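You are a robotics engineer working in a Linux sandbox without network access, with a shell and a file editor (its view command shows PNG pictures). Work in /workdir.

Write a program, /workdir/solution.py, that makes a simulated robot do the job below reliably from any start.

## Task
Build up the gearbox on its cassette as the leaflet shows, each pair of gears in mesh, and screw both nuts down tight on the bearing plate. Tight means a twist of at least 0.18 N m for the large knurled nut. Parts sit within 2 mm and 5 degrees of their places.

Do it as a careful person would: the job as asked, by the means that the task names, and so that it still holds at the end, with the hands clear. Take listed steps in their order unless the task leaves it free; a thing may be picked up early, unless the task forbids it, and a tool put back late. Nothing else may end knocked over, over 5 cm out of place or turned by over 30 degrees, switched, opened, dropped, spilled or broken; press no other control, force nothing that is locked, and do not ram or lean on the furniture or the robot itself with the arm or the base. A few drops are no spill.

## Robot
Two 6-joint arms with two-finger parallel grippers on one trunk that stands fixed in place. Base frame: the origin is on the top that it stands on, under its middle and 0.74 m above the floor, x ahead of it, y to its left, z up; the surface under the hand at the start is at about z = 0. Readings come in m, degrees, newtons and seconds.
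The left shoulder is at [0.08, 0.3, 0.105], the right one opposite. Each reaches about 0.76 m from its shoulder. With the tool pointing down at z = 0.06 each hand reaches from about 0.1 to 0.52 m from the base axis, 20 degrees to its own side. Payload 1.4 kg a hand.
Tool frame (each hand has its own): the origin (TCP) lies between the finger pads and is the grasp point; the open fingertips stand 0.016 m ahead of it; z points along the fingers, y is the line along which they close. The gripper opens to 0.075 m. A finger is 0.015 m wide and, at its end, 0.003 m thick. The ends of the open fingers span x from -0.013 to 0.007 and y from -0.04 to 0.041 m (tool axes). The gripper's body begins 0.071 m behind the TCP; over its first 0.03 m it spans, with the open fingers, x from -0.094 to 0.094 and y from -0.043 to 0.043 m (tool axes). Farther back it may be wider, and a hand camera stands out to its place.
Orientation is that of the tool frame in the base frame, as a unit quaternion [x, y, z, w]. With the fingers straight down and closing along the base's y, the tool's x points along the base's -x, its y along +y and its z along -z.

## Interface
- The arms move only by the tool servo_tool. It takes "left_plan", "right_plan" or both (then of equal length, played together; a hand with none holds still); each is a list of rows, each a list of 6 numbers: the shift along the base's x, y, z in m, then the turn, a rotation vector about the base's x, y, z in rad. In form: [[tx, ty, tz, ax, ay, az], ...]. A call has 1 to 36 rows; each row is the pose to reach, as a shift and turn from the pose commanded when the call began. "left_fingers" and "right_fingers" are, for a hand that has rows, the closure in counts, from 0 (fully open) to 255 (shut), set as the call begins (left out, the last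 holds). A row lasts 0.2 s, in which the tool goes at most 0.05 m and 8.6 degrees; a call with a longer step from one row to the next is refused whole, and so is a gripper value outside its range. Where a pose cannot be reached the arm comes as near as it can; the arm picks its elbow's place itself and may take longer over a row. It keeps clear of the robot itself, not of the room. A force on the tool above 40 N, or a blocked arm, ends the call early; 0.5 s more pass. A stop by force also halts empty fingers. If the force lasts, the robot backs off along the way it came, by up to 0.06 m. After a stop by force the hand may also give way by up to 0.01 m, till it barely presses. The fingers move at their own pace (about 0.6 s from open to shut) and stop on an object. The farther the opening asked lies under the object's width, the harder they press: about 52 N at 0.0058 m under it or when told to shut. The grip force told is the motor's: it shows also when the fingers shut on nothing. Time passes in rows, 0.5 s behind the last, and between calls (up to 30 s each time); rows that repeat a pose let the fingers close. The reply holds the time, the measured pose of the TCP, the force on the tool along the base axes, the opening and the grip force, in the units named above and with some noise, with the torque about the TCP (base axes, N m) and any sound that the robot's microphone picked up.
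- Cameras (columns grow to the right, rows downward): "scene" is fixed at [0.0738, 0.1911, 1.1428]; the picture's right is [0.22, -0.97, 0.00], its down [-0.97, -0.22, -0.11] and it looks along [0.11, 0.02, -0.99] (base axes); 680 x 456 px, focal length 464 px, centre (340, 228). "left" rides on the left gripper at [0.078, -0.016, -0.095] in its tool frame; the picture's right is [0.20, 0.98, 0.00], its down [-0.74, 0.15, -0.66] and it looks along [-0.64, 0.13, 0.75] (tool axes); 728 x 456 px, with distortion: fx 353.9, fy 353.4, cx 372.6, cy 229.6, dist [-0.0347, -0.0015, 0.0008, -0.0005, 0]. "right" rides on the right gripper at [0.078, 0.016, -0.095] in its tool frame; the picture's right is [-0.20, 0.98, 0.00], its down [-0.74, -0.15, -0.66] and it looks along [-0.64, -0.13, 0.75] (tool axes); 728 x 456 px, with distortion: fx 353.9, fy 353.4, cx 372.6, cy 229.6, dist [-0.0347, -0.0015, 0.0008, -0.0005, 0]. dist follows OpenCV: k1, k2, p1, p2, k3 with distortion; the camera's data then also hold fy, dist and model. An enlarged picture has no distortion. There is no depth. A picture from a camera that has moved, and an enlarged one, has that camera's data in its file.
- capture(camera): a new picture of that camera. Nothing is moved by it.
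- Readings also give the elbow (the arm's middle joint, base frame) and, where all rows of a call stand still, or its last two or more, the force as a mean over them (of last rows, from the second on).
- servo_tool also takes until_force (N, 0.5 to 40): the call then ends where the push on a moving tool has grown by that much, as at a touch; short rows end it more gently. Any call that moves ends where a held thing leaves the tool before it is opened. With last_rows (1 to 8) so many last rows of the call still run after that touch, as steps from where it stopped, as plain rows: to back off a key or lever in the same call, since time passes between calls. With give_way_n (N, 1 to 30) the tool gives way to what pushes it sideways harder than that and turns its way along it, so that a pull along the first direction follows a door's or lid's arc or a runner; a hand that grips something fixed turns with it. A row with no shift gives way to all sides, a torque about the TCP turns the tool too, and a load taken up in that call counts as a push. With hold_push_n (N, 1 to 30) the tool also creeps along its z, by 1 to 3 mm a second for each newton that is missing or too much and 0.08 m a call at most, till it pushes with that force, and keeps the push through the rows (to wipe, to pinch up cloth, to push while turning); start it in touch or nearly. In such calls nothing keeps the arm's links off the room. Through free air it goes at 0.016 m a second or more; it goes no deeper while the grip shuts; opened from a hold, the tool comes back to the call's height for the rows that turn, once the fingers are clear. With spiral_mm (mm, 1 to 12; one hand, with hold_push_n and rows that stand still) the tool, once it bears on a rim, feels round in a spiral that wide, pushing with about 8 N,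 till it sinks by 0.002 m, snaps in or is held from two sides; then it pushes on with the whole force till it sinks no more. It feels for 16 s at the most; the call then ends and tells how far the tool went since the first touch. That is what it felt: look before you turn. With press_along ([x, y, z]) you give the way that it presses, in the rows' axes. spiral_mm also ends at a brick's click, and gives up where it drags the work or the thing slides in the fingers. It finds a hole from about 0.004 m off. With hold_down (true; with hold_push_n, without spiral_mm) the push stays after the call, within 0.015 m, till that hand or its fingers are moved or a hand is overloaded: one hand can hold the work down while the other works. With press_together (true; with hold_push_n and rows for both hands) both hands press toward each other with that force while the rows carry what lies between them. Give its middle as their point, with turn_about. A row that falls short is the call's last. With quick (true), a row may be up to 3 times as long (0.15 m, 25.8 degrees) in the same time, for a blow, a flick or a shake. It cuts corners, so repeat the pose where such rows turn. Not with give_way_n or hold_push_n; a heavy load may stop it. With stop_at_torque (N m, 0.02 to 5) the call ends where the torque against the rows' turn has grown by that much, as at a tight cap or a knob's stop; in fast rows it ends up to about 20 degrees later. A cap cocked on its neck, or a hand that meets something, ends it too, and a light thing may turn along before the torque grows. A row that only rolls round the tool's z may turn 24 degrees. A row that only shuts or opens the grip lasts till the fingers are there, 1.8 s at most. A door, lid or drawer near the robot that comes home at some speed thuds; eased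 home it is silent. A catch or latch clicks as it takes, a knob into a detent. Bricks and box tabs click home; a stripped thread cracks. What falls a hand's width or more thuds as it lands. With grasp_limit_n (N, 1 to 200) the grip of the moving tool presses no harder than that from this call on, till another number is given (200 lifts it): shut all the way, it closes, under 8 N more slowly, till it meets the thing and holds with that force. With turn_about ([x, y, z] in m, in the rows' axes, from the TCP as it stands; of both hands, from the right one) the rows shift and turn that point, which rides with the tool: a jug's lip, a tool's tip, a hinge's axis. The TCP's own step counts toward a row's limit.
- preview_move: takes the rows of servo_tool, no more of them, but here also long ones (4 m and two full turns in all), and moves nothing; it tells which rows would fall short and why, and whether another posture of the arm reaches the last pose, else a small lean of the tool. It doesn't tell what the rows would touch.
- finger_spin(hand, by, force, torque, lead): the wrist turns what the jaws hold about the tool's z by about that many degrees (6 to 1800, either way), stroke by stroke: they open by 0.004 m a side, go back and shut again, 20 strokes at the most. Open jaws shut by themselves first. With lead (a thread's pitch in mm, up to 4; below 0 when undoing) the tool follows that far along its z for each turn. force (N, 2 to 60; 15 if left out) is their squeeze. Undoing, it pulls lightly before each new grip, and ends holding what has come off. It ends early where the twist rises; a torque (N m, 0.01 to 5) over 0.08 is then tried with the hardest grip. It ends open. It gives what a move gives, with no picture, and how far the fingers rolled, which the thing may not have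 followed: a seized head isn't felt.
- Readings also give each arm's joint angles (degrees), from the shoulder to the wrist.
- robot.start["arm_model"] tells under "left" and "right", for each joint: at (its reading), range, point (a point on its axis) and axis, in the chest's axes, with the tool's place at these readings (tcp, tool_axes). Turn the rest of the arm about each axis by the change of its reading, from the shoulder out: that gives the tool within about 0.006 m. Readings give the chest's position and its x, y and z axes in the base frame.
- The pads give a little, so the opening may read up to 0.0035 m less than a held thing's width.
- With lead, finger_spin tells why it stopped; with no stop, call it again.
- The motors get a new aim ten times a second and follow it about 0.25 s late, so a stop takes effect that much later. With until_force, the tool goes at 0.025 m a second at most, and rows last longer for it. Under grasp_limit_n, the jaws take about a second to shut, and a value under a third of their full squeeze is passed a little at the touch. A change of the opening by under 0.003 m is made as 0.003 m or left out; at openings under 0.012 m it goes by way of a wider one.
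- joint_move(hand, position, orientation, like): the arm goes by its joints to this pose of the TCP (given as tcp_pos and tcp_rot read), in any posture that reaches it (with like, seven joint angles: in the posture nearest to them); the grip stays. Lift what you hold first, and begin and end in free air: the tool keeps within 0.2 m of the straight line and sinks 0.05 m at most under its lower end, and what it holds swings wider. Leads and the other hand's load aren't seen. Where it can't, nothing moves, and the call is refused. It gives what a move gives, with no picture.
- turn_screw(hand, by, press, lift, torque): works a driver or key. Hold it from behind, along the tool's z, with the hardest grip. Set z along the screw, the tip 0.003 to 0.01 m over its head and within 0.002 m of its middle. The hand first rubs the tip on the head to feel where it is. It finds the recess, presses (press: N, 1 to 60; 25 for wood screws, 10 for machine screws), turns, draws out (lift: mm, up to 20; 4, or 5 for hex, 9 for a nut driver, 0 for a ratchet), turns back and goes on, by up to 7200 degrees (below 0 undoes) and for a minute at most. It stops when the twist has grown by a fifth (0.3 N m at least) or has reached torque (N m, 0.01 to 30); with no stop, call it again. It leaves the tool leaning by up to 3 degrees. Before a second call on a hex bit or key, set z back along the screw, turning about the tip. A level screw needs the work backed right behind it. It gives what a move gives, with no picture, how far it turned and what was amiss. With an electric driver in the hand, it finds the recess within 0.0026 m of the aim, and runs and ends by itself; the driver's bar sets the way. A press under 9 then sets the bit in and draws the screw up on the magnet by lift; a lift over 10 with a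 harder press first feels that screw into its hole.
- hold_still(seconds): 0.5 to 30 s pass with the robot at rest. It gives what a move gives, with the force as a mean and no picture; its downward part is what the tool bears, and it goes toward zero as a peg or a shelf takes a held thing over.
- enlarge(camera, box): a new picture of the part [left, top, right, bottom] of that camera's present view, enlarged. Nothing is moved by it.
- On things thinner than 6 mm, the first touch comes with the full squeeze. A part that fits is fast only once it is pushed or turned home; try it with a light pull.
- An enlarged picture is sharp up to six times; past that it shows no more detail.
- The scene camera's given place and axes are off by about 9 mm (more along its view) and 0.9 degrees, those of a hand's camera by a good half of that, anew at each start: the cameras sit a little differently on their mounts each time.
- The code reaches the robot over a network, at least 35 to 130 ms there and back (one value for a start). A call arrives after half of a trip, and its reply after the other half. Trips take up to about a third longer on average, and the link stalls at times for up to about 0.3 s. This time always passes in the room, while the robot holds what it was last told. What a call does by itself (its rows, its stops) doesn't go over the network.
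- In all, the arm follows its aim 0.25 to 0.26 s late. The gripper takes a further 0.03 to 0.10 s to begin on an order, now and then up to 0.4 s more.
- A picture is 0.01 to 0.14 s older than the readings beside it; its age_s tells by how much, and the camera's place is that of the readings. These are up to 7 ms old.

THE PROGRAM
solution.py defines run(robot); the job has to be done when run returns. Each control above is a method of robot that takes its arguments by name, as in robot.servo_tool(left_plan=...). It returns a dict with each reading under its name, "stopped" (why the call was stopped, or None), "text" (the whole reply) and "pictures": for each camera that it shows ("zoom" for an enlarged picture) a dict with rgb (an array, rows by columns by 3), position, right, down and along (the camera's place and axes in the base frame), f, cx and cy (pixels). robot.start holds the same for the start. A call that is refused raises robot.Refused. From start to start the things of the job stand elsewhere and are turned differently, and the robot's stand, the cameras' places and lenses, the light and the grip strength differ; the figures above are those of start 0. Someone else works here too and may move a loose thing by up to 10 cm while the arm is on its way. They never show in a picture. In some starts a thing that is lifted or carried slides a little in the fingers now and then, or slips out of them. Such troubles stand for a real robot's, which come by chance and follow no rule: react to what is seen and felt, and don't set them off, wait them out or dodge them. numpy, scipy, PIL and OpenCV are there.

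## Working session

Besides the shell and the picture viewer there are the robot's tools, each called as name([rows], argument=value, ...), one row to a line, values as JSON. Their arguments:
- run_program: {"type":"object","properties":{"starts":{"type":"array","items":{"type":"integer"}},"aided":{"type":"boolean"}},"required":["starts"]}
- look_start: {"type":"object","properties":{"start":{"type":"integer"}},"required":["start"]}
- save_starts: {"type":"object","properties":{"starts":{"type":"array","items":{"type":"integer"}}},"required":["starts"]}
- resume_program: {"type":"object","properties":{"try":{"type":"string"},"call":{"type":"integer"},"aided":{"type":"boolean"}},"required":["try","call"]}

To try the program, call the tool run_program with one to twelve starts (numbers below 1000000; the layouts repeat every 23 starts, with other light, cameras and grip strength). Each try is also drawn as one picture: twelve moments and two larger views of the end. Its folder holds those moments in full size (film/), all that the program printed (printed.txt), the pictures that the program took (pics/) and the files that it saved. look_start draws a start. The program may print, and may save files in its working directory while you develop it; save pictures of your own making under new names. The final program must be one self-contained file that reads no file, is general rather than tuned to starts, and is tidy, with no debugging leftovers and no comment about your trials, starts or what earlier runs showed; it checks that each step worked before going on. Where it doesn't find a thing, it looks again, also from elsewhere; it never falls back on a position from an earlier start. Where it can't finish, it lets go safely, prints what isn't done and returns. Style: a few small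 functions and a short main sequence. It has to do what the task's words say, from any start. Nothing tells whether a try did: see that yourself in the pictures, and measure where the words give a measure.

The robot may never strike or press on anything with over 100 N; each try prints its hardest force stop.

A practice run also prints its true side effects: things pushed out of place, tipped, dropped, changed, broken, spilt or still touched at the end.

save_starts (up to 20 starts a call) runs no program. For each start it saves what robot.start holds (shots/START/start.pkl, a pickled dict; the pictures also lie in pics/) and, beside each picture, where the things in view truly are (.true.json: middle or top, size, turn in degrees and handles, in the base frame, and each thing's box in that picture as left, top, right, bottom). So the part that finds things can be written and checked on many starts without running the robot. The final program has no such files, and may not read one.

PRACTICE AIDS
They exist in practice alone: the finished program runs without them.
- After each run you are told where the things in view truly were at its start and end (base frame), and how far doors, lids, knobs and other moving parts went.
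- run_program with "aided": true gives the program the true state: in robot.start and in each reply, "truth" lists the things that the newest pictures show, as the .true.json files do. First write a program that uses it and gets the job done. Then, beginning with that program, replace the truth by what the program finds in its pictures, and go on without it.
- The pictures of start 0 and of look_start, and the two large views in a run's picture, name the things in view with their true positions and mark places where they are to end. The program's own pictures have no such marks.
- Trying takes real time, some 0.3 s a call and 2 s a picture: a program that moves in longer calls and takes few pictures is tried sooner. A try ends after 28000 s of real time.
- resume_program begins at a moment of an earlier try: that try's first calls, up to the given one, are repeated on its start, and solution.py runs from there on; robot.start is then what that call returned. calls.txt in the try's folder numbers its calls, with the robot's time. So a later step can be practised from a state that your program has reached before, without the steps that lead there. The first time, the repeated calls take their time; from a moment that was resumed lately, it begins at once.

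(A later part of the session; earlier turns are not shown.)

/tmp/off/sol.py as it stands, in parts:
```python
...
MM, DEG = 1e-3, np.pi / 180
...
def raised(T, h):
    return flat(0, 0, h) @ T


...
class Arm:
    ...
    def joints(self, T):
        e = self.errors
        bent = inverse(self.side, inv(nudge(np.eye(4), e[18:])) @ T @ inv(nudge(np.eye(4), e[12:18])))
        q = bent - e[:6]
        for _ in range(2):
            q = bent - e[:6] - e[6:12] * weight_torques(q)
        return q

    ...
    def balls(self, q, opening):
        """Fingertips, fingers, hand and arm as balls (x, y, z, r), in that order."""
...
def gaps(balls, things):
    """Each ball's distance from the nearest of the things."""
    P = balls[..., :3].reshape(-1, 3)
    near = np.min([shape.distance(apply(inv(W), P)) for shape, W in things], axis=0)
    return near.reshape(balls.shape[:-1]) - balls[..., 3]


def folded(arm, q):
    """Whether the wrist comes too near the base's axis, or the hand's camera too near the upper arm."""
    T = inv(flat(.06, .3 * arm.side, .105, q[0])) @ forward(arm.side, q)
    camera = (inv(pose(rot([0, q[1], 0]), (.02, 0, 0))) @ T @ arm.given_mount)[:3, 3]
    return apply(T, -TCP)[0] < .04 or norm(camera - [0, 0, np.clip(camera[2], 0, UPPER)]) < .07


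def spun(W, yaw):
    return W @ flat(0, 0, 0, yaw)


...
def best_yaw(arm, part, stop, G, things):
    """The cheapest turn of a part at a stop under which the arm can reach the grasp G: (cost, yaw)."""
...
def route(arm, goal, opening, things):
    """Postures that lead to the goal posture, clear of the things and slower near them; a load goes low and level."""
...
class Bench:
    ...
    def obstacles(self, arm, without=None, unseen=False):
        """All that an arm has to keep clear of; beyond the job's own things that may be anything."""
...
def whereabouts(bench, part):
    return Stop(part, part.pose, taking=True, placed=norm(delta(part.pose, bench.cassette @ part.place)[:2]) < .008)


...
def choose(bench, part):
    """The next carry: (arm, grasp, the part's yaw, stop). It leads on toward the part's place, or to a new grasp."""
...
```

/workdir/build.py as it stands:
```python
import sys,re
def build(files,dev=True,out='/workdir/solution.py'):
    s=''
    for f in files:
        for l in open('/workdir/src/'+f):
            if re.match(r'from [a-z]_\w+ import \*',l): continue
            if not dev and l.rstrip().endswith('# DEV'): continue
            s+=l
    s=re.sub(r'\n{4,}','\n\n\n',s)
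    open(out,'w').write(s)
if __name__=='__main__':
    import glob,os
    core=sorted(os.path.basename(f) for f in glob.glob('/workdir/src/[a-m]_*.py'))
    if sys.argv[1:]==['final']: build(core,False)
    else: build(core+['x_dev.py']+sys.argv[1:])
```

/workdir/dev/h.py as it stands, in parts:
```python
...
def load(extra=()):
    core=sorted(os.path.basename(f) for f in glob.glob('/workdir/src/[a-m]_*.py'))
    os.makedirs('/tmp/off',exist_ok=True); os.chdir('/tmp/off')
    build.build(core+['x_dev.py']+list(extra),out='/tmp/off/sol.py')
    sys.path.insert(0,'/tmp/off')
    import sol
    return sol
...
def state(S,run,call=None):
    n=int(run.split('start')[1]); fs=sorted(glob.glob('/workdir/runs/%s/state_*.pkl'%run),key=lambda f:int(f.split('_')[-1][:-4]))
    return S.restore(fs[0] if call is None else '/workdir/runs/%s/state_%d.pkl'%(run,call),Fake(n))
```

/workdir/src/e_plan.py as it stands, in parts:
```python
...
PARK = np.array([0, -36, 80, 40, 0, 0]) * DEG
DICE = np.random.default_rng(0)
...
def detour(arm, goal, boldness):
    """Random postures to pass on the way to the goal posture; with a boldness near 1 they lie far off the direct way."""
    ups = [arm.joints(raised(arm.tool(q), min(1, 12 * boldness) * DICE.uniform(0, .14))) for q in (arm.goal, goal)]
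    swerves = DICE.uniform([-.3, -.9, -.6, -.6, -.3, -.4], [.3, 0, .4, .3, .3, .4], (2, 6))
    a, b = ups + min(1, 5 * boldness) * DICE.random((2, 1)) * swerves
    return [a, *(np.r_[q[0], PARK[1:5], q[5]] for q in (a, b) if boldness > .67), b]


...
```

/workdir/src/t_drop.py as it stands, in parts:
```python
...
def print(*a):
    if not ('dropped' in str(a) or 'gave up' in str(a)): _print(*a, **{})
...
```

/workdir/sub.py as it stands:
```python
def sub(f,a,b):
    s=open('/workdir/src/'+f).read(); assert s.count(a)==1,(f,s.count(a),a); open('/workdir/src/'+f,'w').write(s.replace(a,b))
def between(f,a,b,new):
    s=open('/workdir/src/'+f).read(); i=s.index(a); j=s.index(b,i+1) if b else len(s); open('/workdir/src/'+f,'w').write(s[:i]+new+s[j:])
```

run_program(starts=[288,289,290,291,292,293,294,295,296,297,298,315])

```text
start 288: the program ran to its end; ended at 1171 s after 657 calls; force stops 0; side effects: none; picture: runs/052_start288/film.png
truly, at the start (base frame, m): ball bearing middle [0.216, 0.391, 0.005], turned 11.0 degrees; ball bearing middle [0.218, 0.259, 0.005], turned -124.0 degrees; input shaft middle [0.472, 0.25, 0.054], turned 38.0 degrees; output shaft middle [0.453, 0.314, 0.059], turned -88.0 degrees; white banded output gear middle [0.443, 0.163, 0.01], turned 71.0 degrees; yellow banded output gear middle [0.115, -0.17, 0.01], turned -26.0 degrees; yellow banded input gear middle [0.383, 0.294, 0.01], turned -118.0 degrees; red banded output gear middle [0.276, -0.181, 0.01], turned 16.0 degrees; red banded input gear middle [0.463, 0.459, 0.01], turned -169.0 degrees; blue banded output gear middle [0.367, -0.085, 0.01], turned -107.0 degrees; blue banded input gear middle [0.313, 0.403, 0.01], turned -174.0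 degrees; bearing plate middle [0.463, -0.054, 0.006], turned -92.0 degrees; large knurled nut middle [0.369, 0.533, 0.008], turned -55.0 degrees; large knurled nut middle [0.234, 0.006, 0.008], turned 161.0 degrees; shaft block middle [0.453, 0.341, 0.012], turned -88.0 degrees; gearbox leaflet middle [0.631, 0.158, 0.133], turned -90.0 degrees
truly, at the end (base frame, m): input shaft middle [0.312, 0.181, 0.063], turned 29.0 degrees; output shaft middle [0.312, 0.135, 0.063], turned -120.0 degrees; white banded output gear middle [0.312, 0.135, 0.04], turned 48.0 degrees; yellow banded output gear middle [0.312, 0.135, 0.059], turned 47.0 degrees; yellow banded input gear middle [0.312, 0.181, 0.059], turned 165.0 degrees; red banded output gear middle [0.312, 0.135, 0.078], turned 47.0 degrees; red banded input gear middle [0.312, 0.181, 0.078], turned 124.0 degrees; blue banded output gear middle [0.312, 0.135, 0.097], turned -97.0 degrees; blue banded input gear middle [0.312, 0.181, 0.097], turned 135.0 degrees; bearing plate middle [0.312, 0.154, 0.113], turned -90.0 degrees; large knurled nut middle [0.312, 0.084, 0.126], turned 165.0 degrees; large knurled nut middle [0.312, 0.224, 0.126], turned 115.0 degrees
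bearing: the part is not where it was; trying again
nut: the wrist feels a twist of 0.49 N m
nut: the wrist feels a twist of 0.41 N m
All parts are in their places, and both nuts are tight.

start 289: the program ran to its end; ended at 1157 s after 722 calls; force stops 0; side effects: none; picture: runs/052_start289/film.png
truly, at the start (base frame, m): ball bearing middle [0.12, -0.091, 0.005], turned 42.0 degrees; ball bearing middle [0.369, -0.394, 0.005], turned 79.0 degrees; input shaft middle [0.222, -0.259, 0.054], turned 104.0 degrees; output shaft middle [0.415, -0.249, 0.059], turned -98.0 degrees; white banded output gear middle [0.119, -0.517, 0.01], turned 12.0 degrees; yellow banded output gear middle [0.158, -0.728, 0.01], turned 72.0 degrees; yellow banded input gear middle [0.205, -0.012, 0.01], turned -160.0 degrees; red banded output gear middle [0.151, -0.384, 0.01], turned -61.0 degrees; red banded input gear middle [0.368, -0.031, 0.01], turned -52.0 degrees; blue banded output gear middle [0.144, -0.199, 0.01], turned -167.0 degrees; blue banded input gear middle [0.223, -0.168, 0.01], turned -16.0 degrees; bearing plate middle [0.307, -0.624, 0.006], turned 127.0 degrees; large knurled nut middle [0.394, -0.308, 0.008], turned -73.0 degrees; large knurled nut middle [0.387, -0.453, 0.008], turned -47.0 degrees; shaft block middle [0.418, -0.222, 0.012], turned -98.0 degrees; fuse panel leaflet middle [0.541, 0.288, 0.133], turned -90.0 degrees
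truly, at the end (base frame, m): output shaft middle [0.262, -0.415, 0.063], turned -137.0 degrees; white banded output gear middle [0.262, -0.415, 0.04], turned -16.0 degrees; yellow banded output gear middle [0.262, -0.415, 0.059], turned 144.0 degrees; red banded output gear middle [0.262, -0.415, 0.078], turned 3.0 degrees; blue banded output gear middle [0.262, -0.415, 0.097], turned 176.0 degrees; bearing plate middle [0.262, -0.396, 0.113], turned -90.0 degrees; large knurled nut middle [0.262, -0.466, 0.126], turned -104.0 degrees
nut: the wrist feels a twist of 0.34 N m
nut: the wrist feels a twist of 0.06 N m
nut: the wrist feels a twist of 0.44 N m
All parts are in their places, and both nuts are tight.

start 290: the program ran to its end; ended at 1341 s after 979 calls; force stops 0; side effects: none; picture: runs/052_start290/film.png
truly, at the start (base frame, m): ball bearing middle [0.192, 0.193, 0.005], turned -36.0 degrees; ball bearing middle [0.47, 0.322, 0.005], turned 173.0 degrees; input shaft middle [0.459, 0.438, 0.054], turned -143.0 degrees; output shaft middle [0.4, 0.319, 0.059], turned -86.0 degrees; yellow banded output gear middle [0.33, -0.195, 0.01], turned -16.0 degrees; yellow banded input gear middle [0.467, 0.181, 0.01], turned 119.0 degrees; red banded output gear middle [0.167, -0.025, 0.01], turned 44.0 degrees; red banded input gear middle [0.324, 0.502, 0.01], turned 105.0 degrees; blue banded input gear middle [0.287, 0.414, 0.01], turned 59.0 degrees; bearing plate middle [0.23, -0.195, 0.006], turned -91.0 degrees; large knurled nut middle [0.486, 0.011, 0.008], turned -46.0 degrees; shaft block middle [0.398, 0.346, 0.012], turned -86.0 degrees; gearbox leaflet middle [0.631, 0.143, 0.133], turned -90.0 degrees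; blue relay middle [0.294, 0.608, 0.022], turned -90.0 degrees; ignition module middle [0.377, 0.648, 0.031], turned -90.0 degrees; black relay middle [0.234, 0.608, 0.022], turned -90.0 degrees
truly, at the end (base frame, m): ball bearing middle [0.312, 0.181, 0.023], turned -67.0 degrees; ball bearing middle [0.312, 0.135, 0.023], turned 178.0 degrees; input shaft middle [0.312, 0.181, 0.063], turned 159.0 degrees; output shaft middle [0.312, 0.135, 0.063], turned -90.0 degrees; white banded output gear middle [0.312, 0.135, 0.04], turned 62.0 degrees; yellow banded output gear middle [0.312, 0.135, 0.059], turned 43.0 degrees; yellow banded input gear middle [0.312, 0.181, 0.059], turned 149.0 degrees; red banded output gear middle [0.312, 0.135, 0.078], turned 85.0 degrees; red banded input gear middle [0.312, 0.181, 0.078], turned 45.0 degrees; blue banded output gear middle [0.312, 0.135, 0.097], turned -4.0 degrees; blue banded input gear middle [0.312, 0.181, 0.097], turned 4.0 degrees; bearing plate middle [0.312, 0.154, 0.113], turned -90.0 degrees; large knurled nut middle [0.312, 0.224, 0.126], turned -55.0 degrees; large knurled nut middle [0.312, 0.084, 0.126], turned -111.0 degrees
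output shaft: the part is not where it was; trying again
output shaft: the left arm was stopped on its way (stopped in row 1 (left hand): the held thing left the tool; the commanded pose is now the measured one); trying again
plate: the left arm was stopped on its way (stopped in row 15 (left hand): the held thing left the tool; the commanded pose is now the measured one); trying again
nut: the wrist feels a twist of 0.43 N m
nut: the wrist feels a twist of 0.33 N m
All parts are in their places, and both nuts are tight.

start 291: the program ran to its end; ended at 1473 s after 945 calls; force stops 0; side effects: none; picture: runs/052_start291/film.png
truly, at the start (base frame, m): ball bearing middle [0.259, 0.512, 0.005], turned 12.0 degrees; input shaft middle [0.238, 0.294, 0.054], turned 143.0 degrees; output shaft middle [0.469, 0.323, 0.059], turned -99.0 degrees; white banded output gear middle [0.46, 0.234, 0.01], turned 159.0 degrees; yellow banded output gear middle [0.291, -0.212, 0.01], turned 142.0 degrees; yellow banded input gear middle [0.316, 0.315, 0.01], turned 168.0 degrees; red banded output gear middle [0.173, -0.144, 0.01], turned 91.0 degrees; red banded input gear middle [0.508, 0.484, 0.01], turned 147.0 degrees; blue banded input gear middle [0.441, 0.087, 0.01], turned 4.0 degrees; bearing plate middle [0.396, -0.016, 0.006], turned 171.0 degrees; large knurled nut middle [0.481, -0.129, 0.008], turned -105.0 degrees; large knurled nut middle [0.359, -0.119, 0.008], turned -10.0 degrees; shaft block middle [0.473, 0.35, 0.012], turned -99.0 degrees; gearbox leaflet middle [0.631, 0.158, 0.133], turned -90.0 degrees; blue relay middle [0.294, 0.608, 0.022], turned -90.0 degrees; ignition module middle [0.377, 0.648, 0.031], turned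 -90.0 degrees
truly, at the end (base frame, m): ball bearing middle [0.312, 0.181, 0.023], turned 12.0 degrees; input shaft middle [0.312, 0.181, 0.063], turned 114.0 degrees; output shaft middle [0.312, 0.135, 0.063], turned -99.0 degrees; white banded output gear middle [0.312, 0.135, 0.04], turned 145.0 degrees; yellow banded output gear middle [0.312, 0.135, 0.059], turned -152.0 degrees; yellow banded input gear middle [0.312, 0.181, 0.059], turned 101.0 degrees; red banded output gear middle [0.312, 0.135, 0.078], turned 133.0 degrees; red banded input gear middle [0.312, 0.181, 0.078], turned 72.0 degrees; blue banded output gear middle [0.312, 0.135, 0.097], turned -69.0 degrees; blue banded input gear middle [0.312, 0.181, 0.097], turned 17.0 degrees; bearing plate middle [0.312, 0.154, 0.113], turned -90.0 degrees; large knurled nut middle [0.312, 0.084, 0.126], turned -155.0 degrees; large knurled nut middle [0.312, 0.224, 0.126], turned -30.0 degrees
output shaft: the part is not in the fingers; trying again
white output gear: the left arm was stopped on its way (stopped in row 8 (left hand): the held thing left the tool; the commanded pose is now the measured one); trying again
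nut: the wrist feels a twist of 0.45 N m
nut: the wrist feels a twist of 0.40 N m
All parts are in their places, and both nuts are tight.

start 292: the program ran to its end; ended at 1264 s after 793 calls; force stops 0; side effects: none; picture: runs/052_start292/film.png
truly, at the start (base frame, m): ball bearing middle [0.138, -0.472, 0.005], turned -8.0 degrees; ball bearing middle [0.4, 0.086, 0.005], turned -53.0 degrees; input shaft middle [0.009, -0.169, 0.054], turned 59.0 degrees; output shaft middle [0.383, -0.19, 0.059], turned -80.0 degrees; white banded output gear middle [0.161, -0.318, 0.01], turned 99.0 degrees; yellow banded output gear middle [0.195, -0.635, 0.01], turned 162.0 degrees; yellow banded input gear middle [0.335, -0.044, 0.01], turned 175.0 degrees; red banded input gear middle [0.249, -0.121, 0.01], turned 116.0 degrees; blue banded output gear middle [0.298, -0.681, 0.01], turned -47.0 degrees; blue banded input gear middle [0.164, -0.176, 0.01], turned 94.0 degrees; bearing plate middle [0.332, -0.514, 0.006], turned 33.0 degrees; large knurled nut middle [0.379, -0.373, 0.008], turned 54.0 degrees; large knurled nut middle [0.024, -0.418, 0.008], turned -45.0 degrees; ignition module middle [0.327, 0.198, 0.031], turned -90.0 degrees; ignition holder middle [0.327, 0.198, 0.007], turned -90.0 degrees; shaft block middle [0.378, -0.164, 0.012], turned -80.0 degrees
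truly, at the end (base frame, m): ball bearing middle [0.262, -0.269, 0.023], turned 17.0 degrees; ball bearing middle [0.262, -0.315, 0.023], turned 25.0 degrees; input shaft middle [0.262, -0.269, 0.063], turned -69.0 degrees; output shaft middle [0.262, -0.315, 0.063], turned -103.0 degrees; white banded output gear middle [0.262, -0.315, 0.04], turned -175.0 degrees; yellow banded output gear middle [0.262, -0.315, 0.059], turned -124.0 degrees; yellow banded input gear middle [0.262, -0.269, 0.059], turned 116.0 degrees; red banded output gear middle [0.262, -0.315, 0.078], turned -46.0 degrees; red banded input gear middle [0.262, -0.269, 0.078], turned 64.0 degrees; blue banded output gear middle [0.262, -0.315, 0.097], turned 16.0 degrees; blue banded input gear middle [0.262, -0.269, 0.097], turned 75.0 degrees; bearing plate middle [0.262, -0.296, 0.113], turned -90.0 degrees; large knurled nut middle [0.262, -0.226, 0.126], turned 63.0 degrees; large knurled nut middle [0.262, -0.366, 0.126], turned 31.0 degrees
nut: the wrist feels a twist of 0.40 N m
nut: the wrist feels a twist of 0.55 N m
All parts are in their places, and both nuts are tight.

start 293: the program ran to its end; ended at 1155 s after 738 calls; force stops 0; side effects: none; picture: runs/052_start293/film.png
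truly, at the start (base frame, m): ball bearing middle [0.228, 0.431, 0.005], turned 19.0 degrees; ball bearing middle [0.294, 0.27, 0.005], turned -43.0 degrees; input shaft middle [0.182, 0.256, 0.054], turned -157.0 degrees; output shaft middle [0.406, 0.285, 0.059], turned -85.0 degrees; white banded output gear middle [0.309, -0.037, 0.01], turned -55.0 degrees; yellow banded output gear middle [0.246, -0.147, 0.01], turned 52.0 degrees; yellow banded input gear middle [0.407, 0.136, 0.01], turned 65.0 degrees; red banded output gear middle [0.091, -0.071, 0.01], turned -60.0 degrees; red banded input gear middle [0.213, 0.318, 0.01], turned 96.0 degrees; blue banded output gear middle [0.259, -0.236, 0.01], turned -89.0 degrees; blue banded input gear middle [0.114, 0.106, 0.01], turned 67.0 degrees; bearing plate middle [0.396, -0.086, 0.006], turned -88.0 degrees; large knurled nut middle [0.337, 0.141, 0.008], turned 139.0 degrees; large knurled nut middle [0.178, -0.057, 0.008], turned 122.0 degrees; shaft block middle [0.404, 0.312, 0.012], turned -85.0 degrees; gearbox leaflet middle [0.557, 0.079, 0.133], turned -92.0 degrees
truly, at the end (base frame, m): input shaft middle [0.262, 0.131, 0.063], turned 177.0 degrees; output shaft middle [0.262, 0.085, 0.063], turned -124.0 degrees; white banded output gear middle [0.262, 0.085, 0.04], turned -97.0 degrees; yellow banded output gear middle [0.262, 0.085, 0.059], turned 56.0 degrees; yellow banded input gear middle [0.262, 0.131, 0.059], turned 20.0 degrees; red banded output gear middle [0.262, 0.085, 0.078], turned 152.0 degrees; red banded input gear middle [0.262, 0.131, 0.078], turned -18.0 degrees; blue banded output gear middle [0.262, 0.085, 0.097], turned -69.0 degrees; blue banded input gear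 middle [0.262, 0.131, 0.097], turned 93.0 degrees; bearing plate middle [0.262, 0.104, 0.113], turned -90.0 degrees; large knurled nut middle [0.262, 0.174, 0.126], turned 110.0 degrees; large knurled nut middle [0.262, 0.034, 0.126], turned 83.0 degrees
red output gear: no free way for the left arm; trying again
red output gear: no free way for the left arm; trying again
nut: the wrist feels a twist of 0.08 N m
nut: the wrist feels a twist of 0.49 N m
nut: the wrist feels a twist of 0.08 N m
nut: the wrist feels a twist of 0.53 N m
All parts are in their places, and both nuts are tight.

start 294: the program ran to its end; ended at 1236 s after 697 calls; force stops 0; side effects: none; picture: runs/052_start294/film.png
truly, at the start (base frame, m): ball bearing middle [0.419, -0.262, 0.005], turned -48.0 degrees; ball bearing middle [0.311, -0.097, 0.005], turned 45.0 degrees; input shaft middle [0.49, -0.282, 0.054], turned -169.0 degrees; output shaft middle [0.463, -0.095, 0.059], turned -88.0 degrees; white banded output gear middle [0.383, -0.404, 0.01], turned -89.0 degrees; yellow banded output gear middle [0.2, -0.276, 0.01], turned 111.0 degrees; yellow banded input gear middle [0.247, -0.08, 0.01], turned -89.0 degrees; red banded output gear middle [0.146, -0.452, 0.01], turned -36.0 degrees; red banded input gear middle [0.328, 0.116, 0.01], turned 8.0 degrees; blue banded output gear middle [0.174, -0.542, 0.01], turned 149.0 degrees; blue banded input gear middle [0.14, -0.082, 0.01], turned -101.0 degrees; bearing plate middle [0.355, -0.545, 0.006], turned 60.0 degrees; large knurled nut middle [0.126, -0.208, 0.008], turned -28.0 degrees; large knurled nut middle [0.42, -0.186, 0.008], turned 46.0 degrees; ignition module middle [0.377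, 0.248, 0.031], turned -90.0 degrees; ignition holder middle [0.377, 0.248, 0.007], turned -90.0 degrees
truly, at the end (base frame, m): ball bearing middle [0.312, -0.219, 0.023], turned -130.0 degrees; input shaft middle [0.312, -0.219, 0.063], turned -145.0 degrees; output shaft middle [0.312, -0.265, 0.063], turned -105.0 degrees; white banded output gear middle [0.312, -0.265, 0.04], turned 18.0 degrees; yellow banded output gear middle [0.312, -0.265, 0.059], turned 146.0 degrees; yellow banded input gear middle [0.312, -0.219, 0.059], turned -133.0 degrees; red banded output gear middle [0.312, -0.265, 0.078], turned 55.0 degrees; red banded input gear middle [0.312, -0.219, 0.078], turned -7.0 degrees; blue banded output gear middle [0.312, -0.265, 0.097], turned 168.0 degrees; blue banded input gear middle [0.312, -0.219, 0.097], turned -168.0 degrees; bearing plate middle [0.312, -0.246, 0.113], turned -90.0 degrees; large knurled nut middle [0.312, -0.176, 0.126], turned -59.0 degrees; large knurled nut middle [0.312, -0.316, 0.126], turned 18.0 degrees
blue output gear: the part is not where it was; trying again
blue output gear: the part has slid in the fingers; trying again
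nut: the wrist feels a twist of 0.46 N m
nut: the wrist feels a twist of 0.46 N m
All parts are in their places, and both nuts are tight.

start 295: the program ran to its end; ended at 1107 s after 647 calls; force stops 0; side effects: none; picture: runs/052_start295/film.png
truly, at the start (base frame, m): ball bearing middle [0.475, 0.241, 0.005], turned 103.0 degrees; input shaft middle [0.294, 0.408, 0.054], turned -177.0 degrees; output shaft middle [0.431, 0.332, 0.059], turned -95.0 degrees; yellow banded output gear middle [0.265, -0.22, 0.01], turned -91.0 degrees; yellow banded input gear middle [0.443, 0.133, 0.01], turned 108.0 degrees; red banded output gear middle [0.102, -0.049, 0.01], turned -24.0 degrees; red banded input gear middle [0.321, 0.471, 0.01], turned -179.0 degrees; blue banded input gear middle [0.219, 0.447, 0.01], turned -103.0 degrees; bearing plate middle [0.375, -0.17, 0.006], turned -78.0 degrees; large knurled nut middle [0.274, 0.307, 0.008], turned 43.0 degrees; large knurled nut middle [0.185, 0.056, 0.008], turned -26.0 degrees; shaft block middle [0.433, 0.359, 0.012], turned -95.0 degrees; gearbox leaflet middle [0.627, 0.18, 0.133], turned -86.0 degrees; blue relay middle [0.294, 0.608, 0.022], turned -90.0 degrees; ignition module middle [0.377, 0.648, 0.031], turned -90.0 degrees; black relay middle [0.234, 0.608, 0.022], turned -90.0 degrees
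truly, at the end (base frame, m): ball bearing middle [0.312, 0.135, 0.023], turned -117.0 degrees; ball bearing middle [0.312, 0.181, 0.023], turned -116.0 degrees; input shaft middle [0.312, 0.181, 0.063], turned 128.0 degrees; output shaft middle [0.312, 0.135, 0.063], turned -133.0 degrees; white banded output gear middle [0.312, 0.135, 0.04], turned 140.0 degrees; yellow banded output gear middle [0.312, 0.135, 0.059], turned -30.0 degrees; yellow banded input gear middle [0.312, 0.181, 0.059], turned 82.0 degrees; red banded output gear middle [0.312, 0.135, 0.078], turned 23.0 degrees; red banded input gear middle [0.312, 0.181, 0.078], turned 119.0 degrees; blue banded output gear middle [0.312, 0.135, 0.097], turned -173.0 degrees; blue banded input gear middle [0.312, 0.181, 0.097], turned -171.0 degrees; bearing plate middle [0.312, 0.154, 0.113], turned -90.0 degrees; large knurled nut middle [0.312, 0.224, 0.126], turned -72.0 degrees; large knurled nut middle [0.312, 0.084, 0.126], turned -73.0 degrees
output shaft: the part is not where it was; trying again
nut: the wrist feels a twist of 0.43 N m
nut: the wrist feels a twist of 0.45 N m
All parts are in their places, and both nuts are tight.

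start 296: the program ran to its end; ended at 1135 s after 667 calls; force stops 0; side effects: none; picture: runs/052_start296/film.png
truly, at the start (base frame, m): ball bearing middle [0.354, 0.496, 0.005], turned 67.0 degrees; ball bearing middle [0.146, 0.089, 0.005], turned -94.0 degrees; input shaft middle [0.44, 0.318, 0.054], turned 131.0 degrees; output shaft middle [0.415, 0.198, 0.059], turned -102.0 degrees; white banded output gear middle [0.335, -0.114, 0.01], turned -95.0 degrees; yellow banded output gear middle [0.341, -0.283, 0.01], turned 163.0 degrees; yellow banded input gear middle [0.423, 0.408, 0.01], turned 69.0 degrees; red banded output gear middle [0.192, 0.017, 0.01], turned -43.0 degrees; red banded input gear middle [0.25, 0.255, 0.01], turned -23.0 degrees; blue banded output gear middle [0.197, -0.073, 0.01], turned -118.0 degrees; blue banded input gear middle [0.295, 0.331, 0.01], turned 102.0 degrees; bearing plate middle [0.452, 0.034, 0.006], turned -58.0 degrees; large knurled nut middle [0.204, 0.34, 0.008], turned 140.0 degrees; large knurled nut middle [0.196, 0.103, 0.008], turned 99.0 degrees; shaft block middle [0.42, 0.225, 0.012], turned -102.0 degrees; gearbox leaflet middle [0.631, 0.108, 0.133], turned -90.0 degrees
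truly, at the end (base frame, m): ball bearing middle [0.312, 0.085, 0.023], turned 106.0 degrees; input shaft middle [0.312, 0.131, 0.063], turned 80.0 degrees; output shaft middle [0.312, 0.085, 0.063], turned -127.0 degrees; white banded output gear middle [0.312, 0.085, 0.04], turned -114.0 degrees; yellow banded output gear middle [0.312, 0.085, 0.059], turned -142.0 degrees; yellow banded input gear middle [0.312, 0.131, 0.059], turned -24.0 degrees; red banded output gear middle [0.312, 0.085, 0.078], turned -23.0 degrees; blue banded output gear middle [0.312, 0.085, 0.097], turned -84.0 degrees; blue banded input gear middle [0.312, 0.131, 0.097], turned 61.0 degrees; bearing plate middle [0.312, 0.104, 0.113], turned -90.0 degrees; large knurled nut middle [0.312, 0.034, 0.126], turned -28.0 degrees; large knurled nut middle [0.312, 0.174, 0.126], turned 56.0 degrees
nut: the wrist feels a twist of 0.51 N m
nut: the wrist feels a twist of 0.51 N m
All parts are in their places, and both nuts are tight.

start 297: the program ran to its end; ended at 1171 s after 671 calls; force stops 0; side effects: none; picture: runs/052_start297/film.png
truly, at the start (base frame, m): ball bearing middle [0.428, -0.232, 0.005], turned -87.0 degrees; ball bearing middle [0.417, -0.139, 0.005], turned -19.0 degrees; white banded output gear middle [0.434, -0.599, 0.01], turned 10.0 degrees; yellow banded output gear middle [0.19, -0.401, 0.01], turned 122.0 degrees; yellow banded input gear middle [0.134, -0.108, 0.01], turned -73.0 degrees; red banded output gear middle [0.441, -0.505, 0.01], turned -22.0 degrees; red banded input gear middle [0.167, -0.218, 0.01], turned 96.0 degrees; blue banded output gear middle [0.218, -0.621, 0.01], turned -161.0 degrees; blue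 banded input gear middle [0.194, -0.306, 0.01], turned 41.0 degrees; bearing plate middle [0.374, -0.403, 0.006], turned 15.0 degrees; large knurled nut middle [0.235, -0.03, 0.008], turned 134.0 degrees; large knurled nut middle [0.357, -0.087, 0.008], turned -65.0 degrees; ignition module middle [0.377, 0.248, 0.031], turned -90.0 degrees; ignition holder middle [0.377, 0.248, 0.007], turned -90.0 degrees; flasher relay middle [0.294, 0.268, 0.026], turned -90.0 degrees; blue relay middle [0.294, 0.208, 0.022], turned -90.0 degrees
truly, at the end (base frame, m): ball bearing middle [0.312, -0.219, 0.023], turned -140.0 degrees; input shaft middle [0.312, -0.219, 0.063], turned -173.0 degrees; output shaft middle [0.312, -0.265, 0.063], turned -103.0 degrees; white banded output gear middle [0.312, -0.265, 0.04], turned 139.0 degrees; yellow banded output gear middle [0.312, -0.265, 0.059], turned -161.0 degrees; yellow banded input gear middle [0.312, -0.219, 0.059], turned -54.0 degrees; red banded output gear middle [0.312, -0.265, 0.078], turned 17.0 degrees; red banded input gear middle [0.312, -0.219, 0.078], turned 90.0 degrees; blue banded output gear middle [0.312, -0.265, 0.097], turned -79.0 degrees; blue banded input gear middle [0.312, -0.219, 0.097], turned 115.0 degrees; bearing plate middle [0.312, -0.246, 0.113], turned -90.0 degrees; large knurled nut middle [0.312, -0.316, 0.126], turned -167.0 degrees
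nut: the wrist feels a twist of 0.44 N m
nut: the wrist feels a twist of 0.44 N m
All parts are in their places, and both nuts are tight.

start 298: the program ran to its end; ended at 1187 s after 748 calls; force stops 0; side effects: none; picture: runs/052_start298/film.png
truly, at the start (base frame, m): ball bearing middle [0.256, 0.295, 0.005], turned 170.0 degrees; ball bearing middle [0.466, 0.207, 0.005], turned -147.0 degrees; input shaft middle [0.443, 0.142, 0.054], turned -38.0 degrees; output shaft middle [0.437, 0.316, 0.059], turned -86.0 degrees; white banded output gear middle [0.306, -0.059, 0.01], turned 5.0 degrees; yellow banded output gear middle [0.146, -0.078, 0.01], turned -50.0 degrees; yellow banded input gear middle [0.261, 0.465, 0.01], turned 86.0 degrees; red banded output gear middle [0.151, 0.11, 0.01], turned -174.0 degrees; red banded input gear middle [0.386, 0.239, 0.01], turned 166.0 degrees; blue banded input gear middle [0.176, 0.268, 0.01], turned -16.0 degrees; bearing plate middle [0.396, -0.201, 0.006], turned -96.0 degrees; large knurled nut middle [0.383, -0.08, 0.008], turned 31.0 degrees; large knurled nut middle [0.482, 0.012, 0.008], turned -178.0 degrees; shaft block middle [0.436, 0.343, 0.012], turned -86.0 degrees; gearbox leaflet middle [0.616, 0.163, 0.133], turned -88.0 degrees; blue relay middle [0.294, 0.608, 0.022], turned -90.0 degrees
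truly, at the end (base frame, m): ball bearing middle [0.312, 0.181, 0.023], turned 141.0 degrees; input shaft middle [0.312, 0.181, 0.063], turned -40.0 degrees; output shaft middle [0.312, 0.135, 0.063], turned -118.0 degrees; white banded output gear middle [0.312, 0.135, 0.04], turned -13.0 degrees; yellow banded output gear middle [0.312, 0.135, 0.059], turned -4.0 degrees; yellow banded input gear middle [0.312, 0.181, 0.059], turned -24.0 degrees; red banded output gear middle [0.312, 0.135, 0.078], turned -142.0 degrees; red banded input gear middle [0.312, 0.181, 0.078], turned 142.0 degrees; blue banded output gear middle [0.312, 0.135, 0.097], turned -15.0 degrees; blue banded input gear middle [0.312, 0.181, 0.097], turned -78.0 degrees; bearing plate middle [0.312, 0.154, 0.113], turned -90.0 degrees; large knurled nut middle [0.312, 0.224, 0.126], turned -5.0 degrees; large knurled nut middle [0.312, 0.084, 0.126], turned 120.0 degrees
bearing: the part is not where it was; trying again
nut: the wrist feels a twist of 0.40 N m
nut: the wrist feels a twist of 0.46 N m
All parts are in their places, and both nuts are tight.

start 315: the program ran to its end; ended at 1384 s after 956 calls; force stops 0; side effects: none; picture: runs/052_start315/film.png
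truly, at the start (base frame, m): ball bearing middle [0.138, -0.472, 0.005], turned -8.0 degrees; ball bearing middle [0.4, 0.086, 0.005], turned -53.0 degrees; input shaft middle [0.009, -0.169, 0.054], turned 59.0 degrees; output shaft middle [0.383, -0.19, 0.059], turned -80.0 degrees; white banded output gear middle [0.161, -0.318, 0.01], turned 99.0 degrees; yellow banded output gear middle [0.195, -0.635, 0.01], turned 162.0 degrees; yellow banded input gear middle [0.335, -0.044, 0.01], turned 175.0 degrees; red banded input gear middle [0.249, -0.121, 0.01], turned 116.0 degrees; blue banded output gear middle [0.298, -0.681, 0.01], turned -47.0 degrees; blue banded input gear middle [0.164, -0.176, 0.01], turned 94.0 degrees; bearing plate middle [0.332, -0.514, 0.006], turned 33.0 degrees; large knurled nut middle [0.379, -0.373, 0.008], turned 54.0 degrees; large knurled nut middle [0.024, -0.418, 0.008], turned -45.0 degrees; ignition holder middle [0.327, 0.198, 0.007], turned -90.0 degrees; shaft block middle [0.378, -0.164, 0.012], turned -80.0 degrees; fuse panel leaflet middle [0.541, 0.388, 0.133], turned -90.0 degrees
truly, at the end (base frame, m): ball bearing middle [0.262, -0.269, 0.023], turned -10.0 degrees; input shaft middle [0.262, -0.269, 0.063], turned -69.0 degrees; output shaft middle [0.262, -0.315, 0.063], turned -100.0 degrees; white banded output gear middle [0.262, -0.315, 0.04], turned 173.0 degrees; yellow banded output gear middle [0.262, -0.315, 0.059], turned -123.0 degrees; yellow banded input gear middle [0.263, -0.269, 0.059], turned 114.0 degrees; red banded output gear middle [0.262, -0.315, 0.078], turned -44.0 degrees; red banded input gear middle [0.262, -0.269, 0.078], turned 60.0 degrees; blue banded output gear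 middle [0.262, -0.315, 0.097], turned 21.0 degrees; blue banded input gear middle [0.263, -0.269, 0.097], turned 70.0 degrees; bearing plate middle [0.262, -0.296, 0.113], turned -90.0 degrees; large knurled nut middle [0.262, -0.226, 0.126], turned 60.0 degrees; large knurled nut middle [0.262, -0.366, 0.126], turned 33.0 degrees
white output gear: no free way for the right arm; trying again
nut: the wrist feels a twist of 0.54 N m
nut: the wrist feels a twist of 0.46 N m
All parts are in their places, and both nuts are tight.
```

```bash
cd /workdir && cp -r src old/src_052 && grep -B16 -A24 "SETBACK the part has slid" runs/052_start294/log.txt | grep -v "miss\|options" | cut -c1-150; echo; grep -B8 -A3 "SETBACK no free" runs/052_start293/log.txt runs/052_start315/log.txt -h | grep -v "miss\|options"| cut -c1-150
```

```text
  identified blueOUT 0.87 [ 182.08 -449.06   -2.77] 1.0
choose blue output gear right cost 0.4 lean 10 placed
route 0 50
  t578.6 r [ 181.69 -447.14   61.02] err [ 1.42 -0.6   3.47 -0.01 -0.91 -0.63] F [-0.3 -0.4  1.7] w39.0 g 0.0 {'right_fingers': 124} 
found 0.69 [ 0.12 -0.81  3.75  0.06  0.04 -0.  ]
  t581.6 r [ 179.03 -446.53   61.26] err [-0.88  1.9  -2.14  0.33 -0.48 -0.12] F [-1.2  2.4 -1. ] w39.0 g 0.1  
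  t583.4 r [ 180.98 -447.55   39.06] err [ 1.6   0.28  2.73 -0.02 -0.81  0.15] F [ 0.4 -0.3  1.7] w39.0 g 0.0  
  t584.5 r [ 181.54 -447.99   33.26] err [ 1.49 -0.64  3.28 -0.13 -0.52  0.07] F [-0.6 -0.7  1.1] w39.0 g 0.0  
  t585.5 r [ 181.38 -447.31   28.99] err [ 1.07 -0.84  3.5  -0.19 -0.13 -0.08] F [-0.1 -0.2  1.1] w39.0 g 0.0  
  t587.2 r [ 181.38 -447.61   28.89] err [ 0.36 -0.47  1.12  0.16  0.11 -0.07] F [ 0.8 -0.9  0.8] w27.0 g 59.9 {'right_fingers': 255} 
  t588.4 r [ 179.23 -445.27   59.39] err [-2.15  2.47 -5.74  0.91  0.68 -0.08] F [ 0.8 -0.2 -1.5] w17.0 g 0.0  
in hand 0.07 [ 0.38 -0.06 -0.17 -0.07  0.22  0.  ]
SETBACK the part has slid in the fingers
  t589.0 r [ 179.02 -445.46   59.47] err [-2.3   2.32 -5.64  0.77  0.62 -0.08] F [ 0.4  0.2 -2.3] w0.0 g 46.3  stopped in row 1 (right hand): the held
  t589.9 r [ 179.03 -445.37   59.29] err [ 0.    0.1  -0.2   0.16  0.04  0.  ] F [ 0.   0.7 -0.5] w0.0 g 45.7 relax 
route 0 41
  t596.0 r [ 154.05 -463.57  335.19] err [-0.06 -2.8  -3.26  0.41  0.83  0.2 ] F [ 1.   0.3 -0.7] w0.0 g 45.8 {'right_fingers': 255} 
view 0 [-93.73 -39.33  95.86  82.52 -23.75  89.51]
  identified blueOUT 0.87 [ 180.71 -447.01   -4.  ] 1.0
choose blue output gear right cost 0.5 lean 10 placed
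route 2 53
  t605.1 r [ 178.21 -445.32   59.19] err [-0.63 -0.25  2.94 -0.36 -0.42 -0.6 ] F [-0.3 -0.4  0.6] w39.0 g 0.0 {'right_fingers': 124} 
found 0.66 [ 1.75 -0.58  4.04 -0.03 -0.01 -0.  ]
  t606.7 r [ 178.22 -443.97   59.81] err [-2.85  1.72 -2.65  0.23  0.12 -0.08] F [-1.8  1.1 -0.9] w39.0 g 0.1  
  t608.5 r [ 180.98 -446.68   38.46] err [ 0.47 -1.57  3.13 -0.3  -0.27 -0.  ] F [-0.9 -1.1  1. ] w39.0 g 0.1  
  t609.8 r [ 180.24 -446.2    31.79] err [ 1.01 -0.56  3.    0.08 -0.38 -0.11] F [-0.3 -0.7  0.4] w39.0 g 0.1  
  t610.8 r [ 180.16 -445.13   27.68] err [ 0.98  0.76  2.97  0.01 -0.29  0.05] F [-1.  -0.9  1.1] w39.0 g 0.1  
  t611.8 r [ 179.4  -446.1    27.37] err [-0.4   2.28  1.69  0.18 -0.06  0.11] F [-0.2  1.9  3.4] w39.0 g 0.1  
  t612.9 r [ 179.4  -446.11   27.5 ] err [-1.12  2.62  1.56  0.3   0.11  0.06] F [-0.7  2.4  1.9] w39.0 g 0.1  
  t614.5 r [ 179.89 -446.7    27.56] err [-1.29  1.77  0.23  0.24  0.33  0.09] F [-0.7 -0.1  0.1] w26.7 g 59.7 {'right_fingers': 255} 

  t416.8 l [ 77.4  -67.67  30.55] err [ 1.59 -1.12  5.86 -0.84 -0.73  0.02] F [-0.1 -0.8  1.1] w38.5 g 0.0  
  t417.7 l [ 77.9  -67.85  26.15] err [ 1.98 -1.27  6.32 -0.83 -0.55  0.11] F [-0.6  1.3  1.5] w38.5 g 0.2  
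  t419.3 l [ 77.61 -66.67  26.22] err [ 0.45  0.61  3.03 -0.25 -0.19  0.09] F [-0.4  0.   0.7] w27.0 g 60.1 {'left_fingers': 255} 
  t420.5 l [ 76.64 -63.99  50.83] err [ -0.5    4.   -11.41   1.76   0.11   0.06] F [-0.8  2.8 -2.8] w27.0 g 59.7  
in hand 0.83 [-1.67  0.41 -0.01 -0.11  0.15 -0.  ]
SETBACK no free way for the left arm
  t425.6 l [ 77.32 -65.18  52.91] err [ -0.16   3.07 -11.54   1.86   0.07  -0.03] F [-0.8 -0.3 -2.1] w27.0 g 60.2  
route 0 8
  t428.9 l [ 76.93 -67.67  60.98] err [ 2.39  2.72  1.31  0.15 -1.07 -0.33] F [-0.6  0.4 -0.4] w27.0 g 59.8  
--
  t444.8 l [ 77.94 -68.04  31.39] err [ 0.03 -1.16  5.98 -0.59 -0.62 -0.3 ] F [-1.7 -0.2  1.6] w38.9 g 0.1  
  t445.8 l [ 78.26 -68.79  26.38] err [ 0.15 -1.79  5.58 -0.37 -0.42 -0.37] F [-0.3  0.3  2.4] w39.2 g 0.0  
  t447.4 l [ 77.87 -68.89  26.66] err [-0.41 -1.07  2.58 -0.16 -0.   -0.22] F [-0.6 -0.6  1.9] w27.0 g 59.5 {'left_fingers': 255} 
  t448.5 l [ 77.33 -65.17  52.75] err [ -0.93   3.48 -10.35   1.84   0.42  -0.14] F [ 0.2  1.7 -3.9] w27.0 g 59.6  
in hand 0.82 [ 0.4   0.39  0.4  -0.09  0.05 -0.  ]
SETBACK no free way for the left arm
  t453.6 l [ 77.42 -65.27  54.49] err [ -0.68   3.55 -11.11   1.89   0.49  -0.08] F [ 0.2  0.6 -3.3] w27.0 g 59.8  
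route 0 8
  t457.0 l [ 79.22 -66.74  57.13] err [ 1.97  4.27 -3.53  0.84 -1.    0.68] F [-0.9  2.2 -2. ] w27.0 g 59.6  
--
  t442.6 r [ 153.83 -316.75   32.16] err [-0.11 -1.34  1.81 -0.15  0.09 -0.26] F [ 0.7 -0.8  0.4] w39.0 g 0.1  
  t443.6 r [ 153.94 -317.02   29.26] err [-0.34 -1.65  2.84 -0.31 -0.05 -0.35] F [-1.5 -1.3  1.7] w39.0 g 0.1  
  t445.1 r [ 154.38 -315.94   29.68] err [-0.77  0.1   1.81  0.12  0.25 -0.04] F [-1.  -0.2  1.5] w26.9 g 56.4 {'right_fingers': 255} 
  t446.3 r [ 157.86 -317.97   57.89] err [ 2.07 -1.93 -6.42 -0.31 -0.24  0.19] F [-0.9 -1.9 -3.6] w26.9 g 55.9  
in hand 0.86 [-0.65 -0.16  0.73  0.5   0.15  0.  ]
SETBACK no free way for the right arm
  t450.7 r [ 157.   -318.57   58.67] err [ 2.07 -1.75 -6.05 -0.43 -0.47  0.45] F [ 0.9  0.6 -4.1] w26.9 g 56.0  
route 0 3
  t452.9 r [ 156.26 -319.45   60.04] err [ 2.06 -4.47 -2.76 -1.26 -0.69  0.41] F [ 0.7  0.3 -1.6] w26.9 g 55.6  
```

```bash
cd /workdir && grep -n "=====\|^choose\|^route\|SETBACK" runs/052_start293/log.txt | grep -A16 "===== red output" | cut -c1-100; grep -n "=====\|^choose\|^route\|SETBACK" runs/052_start315/log.txt | grep -A9 "===== white output" | cut -c1-100;  grep -h "^route" runs/05[12]*/log.txt | awk '{b=int($2/30)*30; c[b]++} END{for(k in c) print k,c[k]}' | sort -n | tr '\n' ';'
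cd dev && cat > k10.py <<'E'
from h import *
S=load(); from numpy.linalg import norm,inv; DEG=S.DEG
run,call=sys.argv[1],int(sys.argv[2])
b=state(S,run,call); p=b.loose[0]
arm,G,yaw,stop=S.choose(b,p); st=S.whereabouts(b,p)
arm.goal=arm.joints(S.raised(S.spun(st.pose,yaw)@G,st.lift)); arm.load=(p,inv(G))
y=S.best_yaw(arm,p,stop,G,b.obstacles(arm))[1]; goal=arm.joints(S.raised(S.spun(stop.pose,y),stop.lift)@G)
things=b.obstacles(arm)
print(p.name,(arm.goal/DEG).round(),(goal/DEG).round())
for q in (arm.goal,goal):
    B=arm.balls(q,.027); print([(round(1e3*S.gaps(B,[t]).min()),int(S.gaps(B,[t]).argmin())) for t in things[:7]],S.folded(arm,q))
S.log=lambda *a: print(*a,end='; ')
for i in range(6):
    try: S.route(arm,goal,.027,things)
    except S.Setback as e: print(e,end='; ')
E
python3 k10.py 052_start293 $(grep "===== red output" ../runs/052_start293/log.txt | awk '{print $6}'); echo;  python3 k10.py 052_start315 $(grep "===== white output" ../runs/052_start315/log.txt | awk '{print $6}')
```

```text
368:===== red output gear call 283 t 402.4 cpu 66
369:choose red output gear left cost 2.0 lean 10 placed
370:route 75 50
384:SETBACK no free way for the left arm
386:route 0 8
399:choose red output gear left cost 2.1 lean 10 placed
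400:route 0 3
414:SETBACK no free way for the left arm
416:route 0 8
433:choose red output gear left cost 2.2 lean 20 placed
434:route 0 8
448:route 136 54
473:===== red input gear call 389 t 513.2 cpu 87
474:choose red input gear left cost 1.1 lean 10 placed
475:route 6 68
491:route 9 44
513:===== blue output gear call 428 t 562.7 cpu 94
335:===== white output gear call 267 t 402.9 cpu 79
336:choose white output gear right cost 10.3 lean 20 [ 0.17 -0.07]
337:route 21 33
351:SETBACK no free way for the right arm
353:route 0 3
366:choose white output gear right cost 14.1 lean 40 [ 0.13 -0.55]
367:route 0 9
380:route 134 59
396:choose white output gear right cost 5.4 lean 20 placed
397:route 0 34
0 1320;30 20;60 2;90 1;120 2;150 1;270 1;red output gear [-76.  26.  88.  65.  10. -81.] [-63.  -2. 101.  77. -10.  96.]
[(46, 2), (17, 91), (199, 93), (77, 93), (532, 98), (313, 98), (158, 44)] False
[(141, 2), (94, 95), (324, 98), (211, 93), (451, 91), (240, 3), (311, 49)] False
no free way for the left arm; route 91 57; no free way for the left arm; route 75 62; route 146 67; route 135 63; 
white output gear [-39. -12. 138.  72.  -8.  25.] [63. 23. 97. 76. -9. 27.]
[(43, 3), (9, 9), (311, 93), (454, 98), (537, 91), (189, 93), (292, 0)] False
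[(46, 2), (29, 91), (105, 49), (184, 93), (243, 93), (478, 98), (104, 44)] False
route 259 97; no free way for the right arm; route 202 108; no free way for the right arm; route 299 112; route 292 100; 
```

```bash
cd /workdir && python3 - <<'E'
from sub import *
sub('e_plan.py','''    return [a, *(np.r_[q[0], PARK[1:5], q[5]] for q in (a, b) if boldness > .67), b]
''','''    if boldness > .67:
        return [a, *(np.r_[q[0], PARK[1:5], q[5]] for q in (a, b)), b]
    return [a, a + DICE.uniform(-.5, 1.5, 6).clip(0, 1) * (b - a), b] if boldness > .1 and DICE.random() > .3 else [a, b]
''')
E
cd dev; sed -i 's/range(6)/range(10)/' k10.py; time python3 k10.py 052_start293 283; echo;  python3 k10.py 052_start315 267
```

```text
red output gear [-76.  26.  88.  65.  10. -81.] [-63.  -2. 101.  77. -10.  96.]
[(46, 2), (17, 91), (199, 93), (77, 93), (532, 98), (313, 98), (158, 44)] False
[(141, 2), (94, 95), (324, 98), (211, 93), (451, 91), (240, 3), (311, 49)] False
route 72 69; route 141 79; route 178 73; route 111 75; route 65 71; route 51 66; route 118 64; route 139 72; route 63 62; route 59 63; 
white output gear [-39. -12. 138.  72.  -8.  25.] [63. 23. 97. 76. -9. 27.]
[(43, 3), (9, 9), (311, 93), (454, 98), (537, 91), (189, 93), (292, 0)] False
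[(46, 2), (29, 91), (105, 49), (184, 93), (243, 93), (478, 98), (104, 44)] False
route 156 70; route 254 105; no free way for the right arm; route 229 96; no free way for the right arm; route 235 95; route 286 99; route 260 107; no free way for the right arm; route 191 83; 
real	0m58.165s
user	0m56.426s
sys	0m0.201s
```

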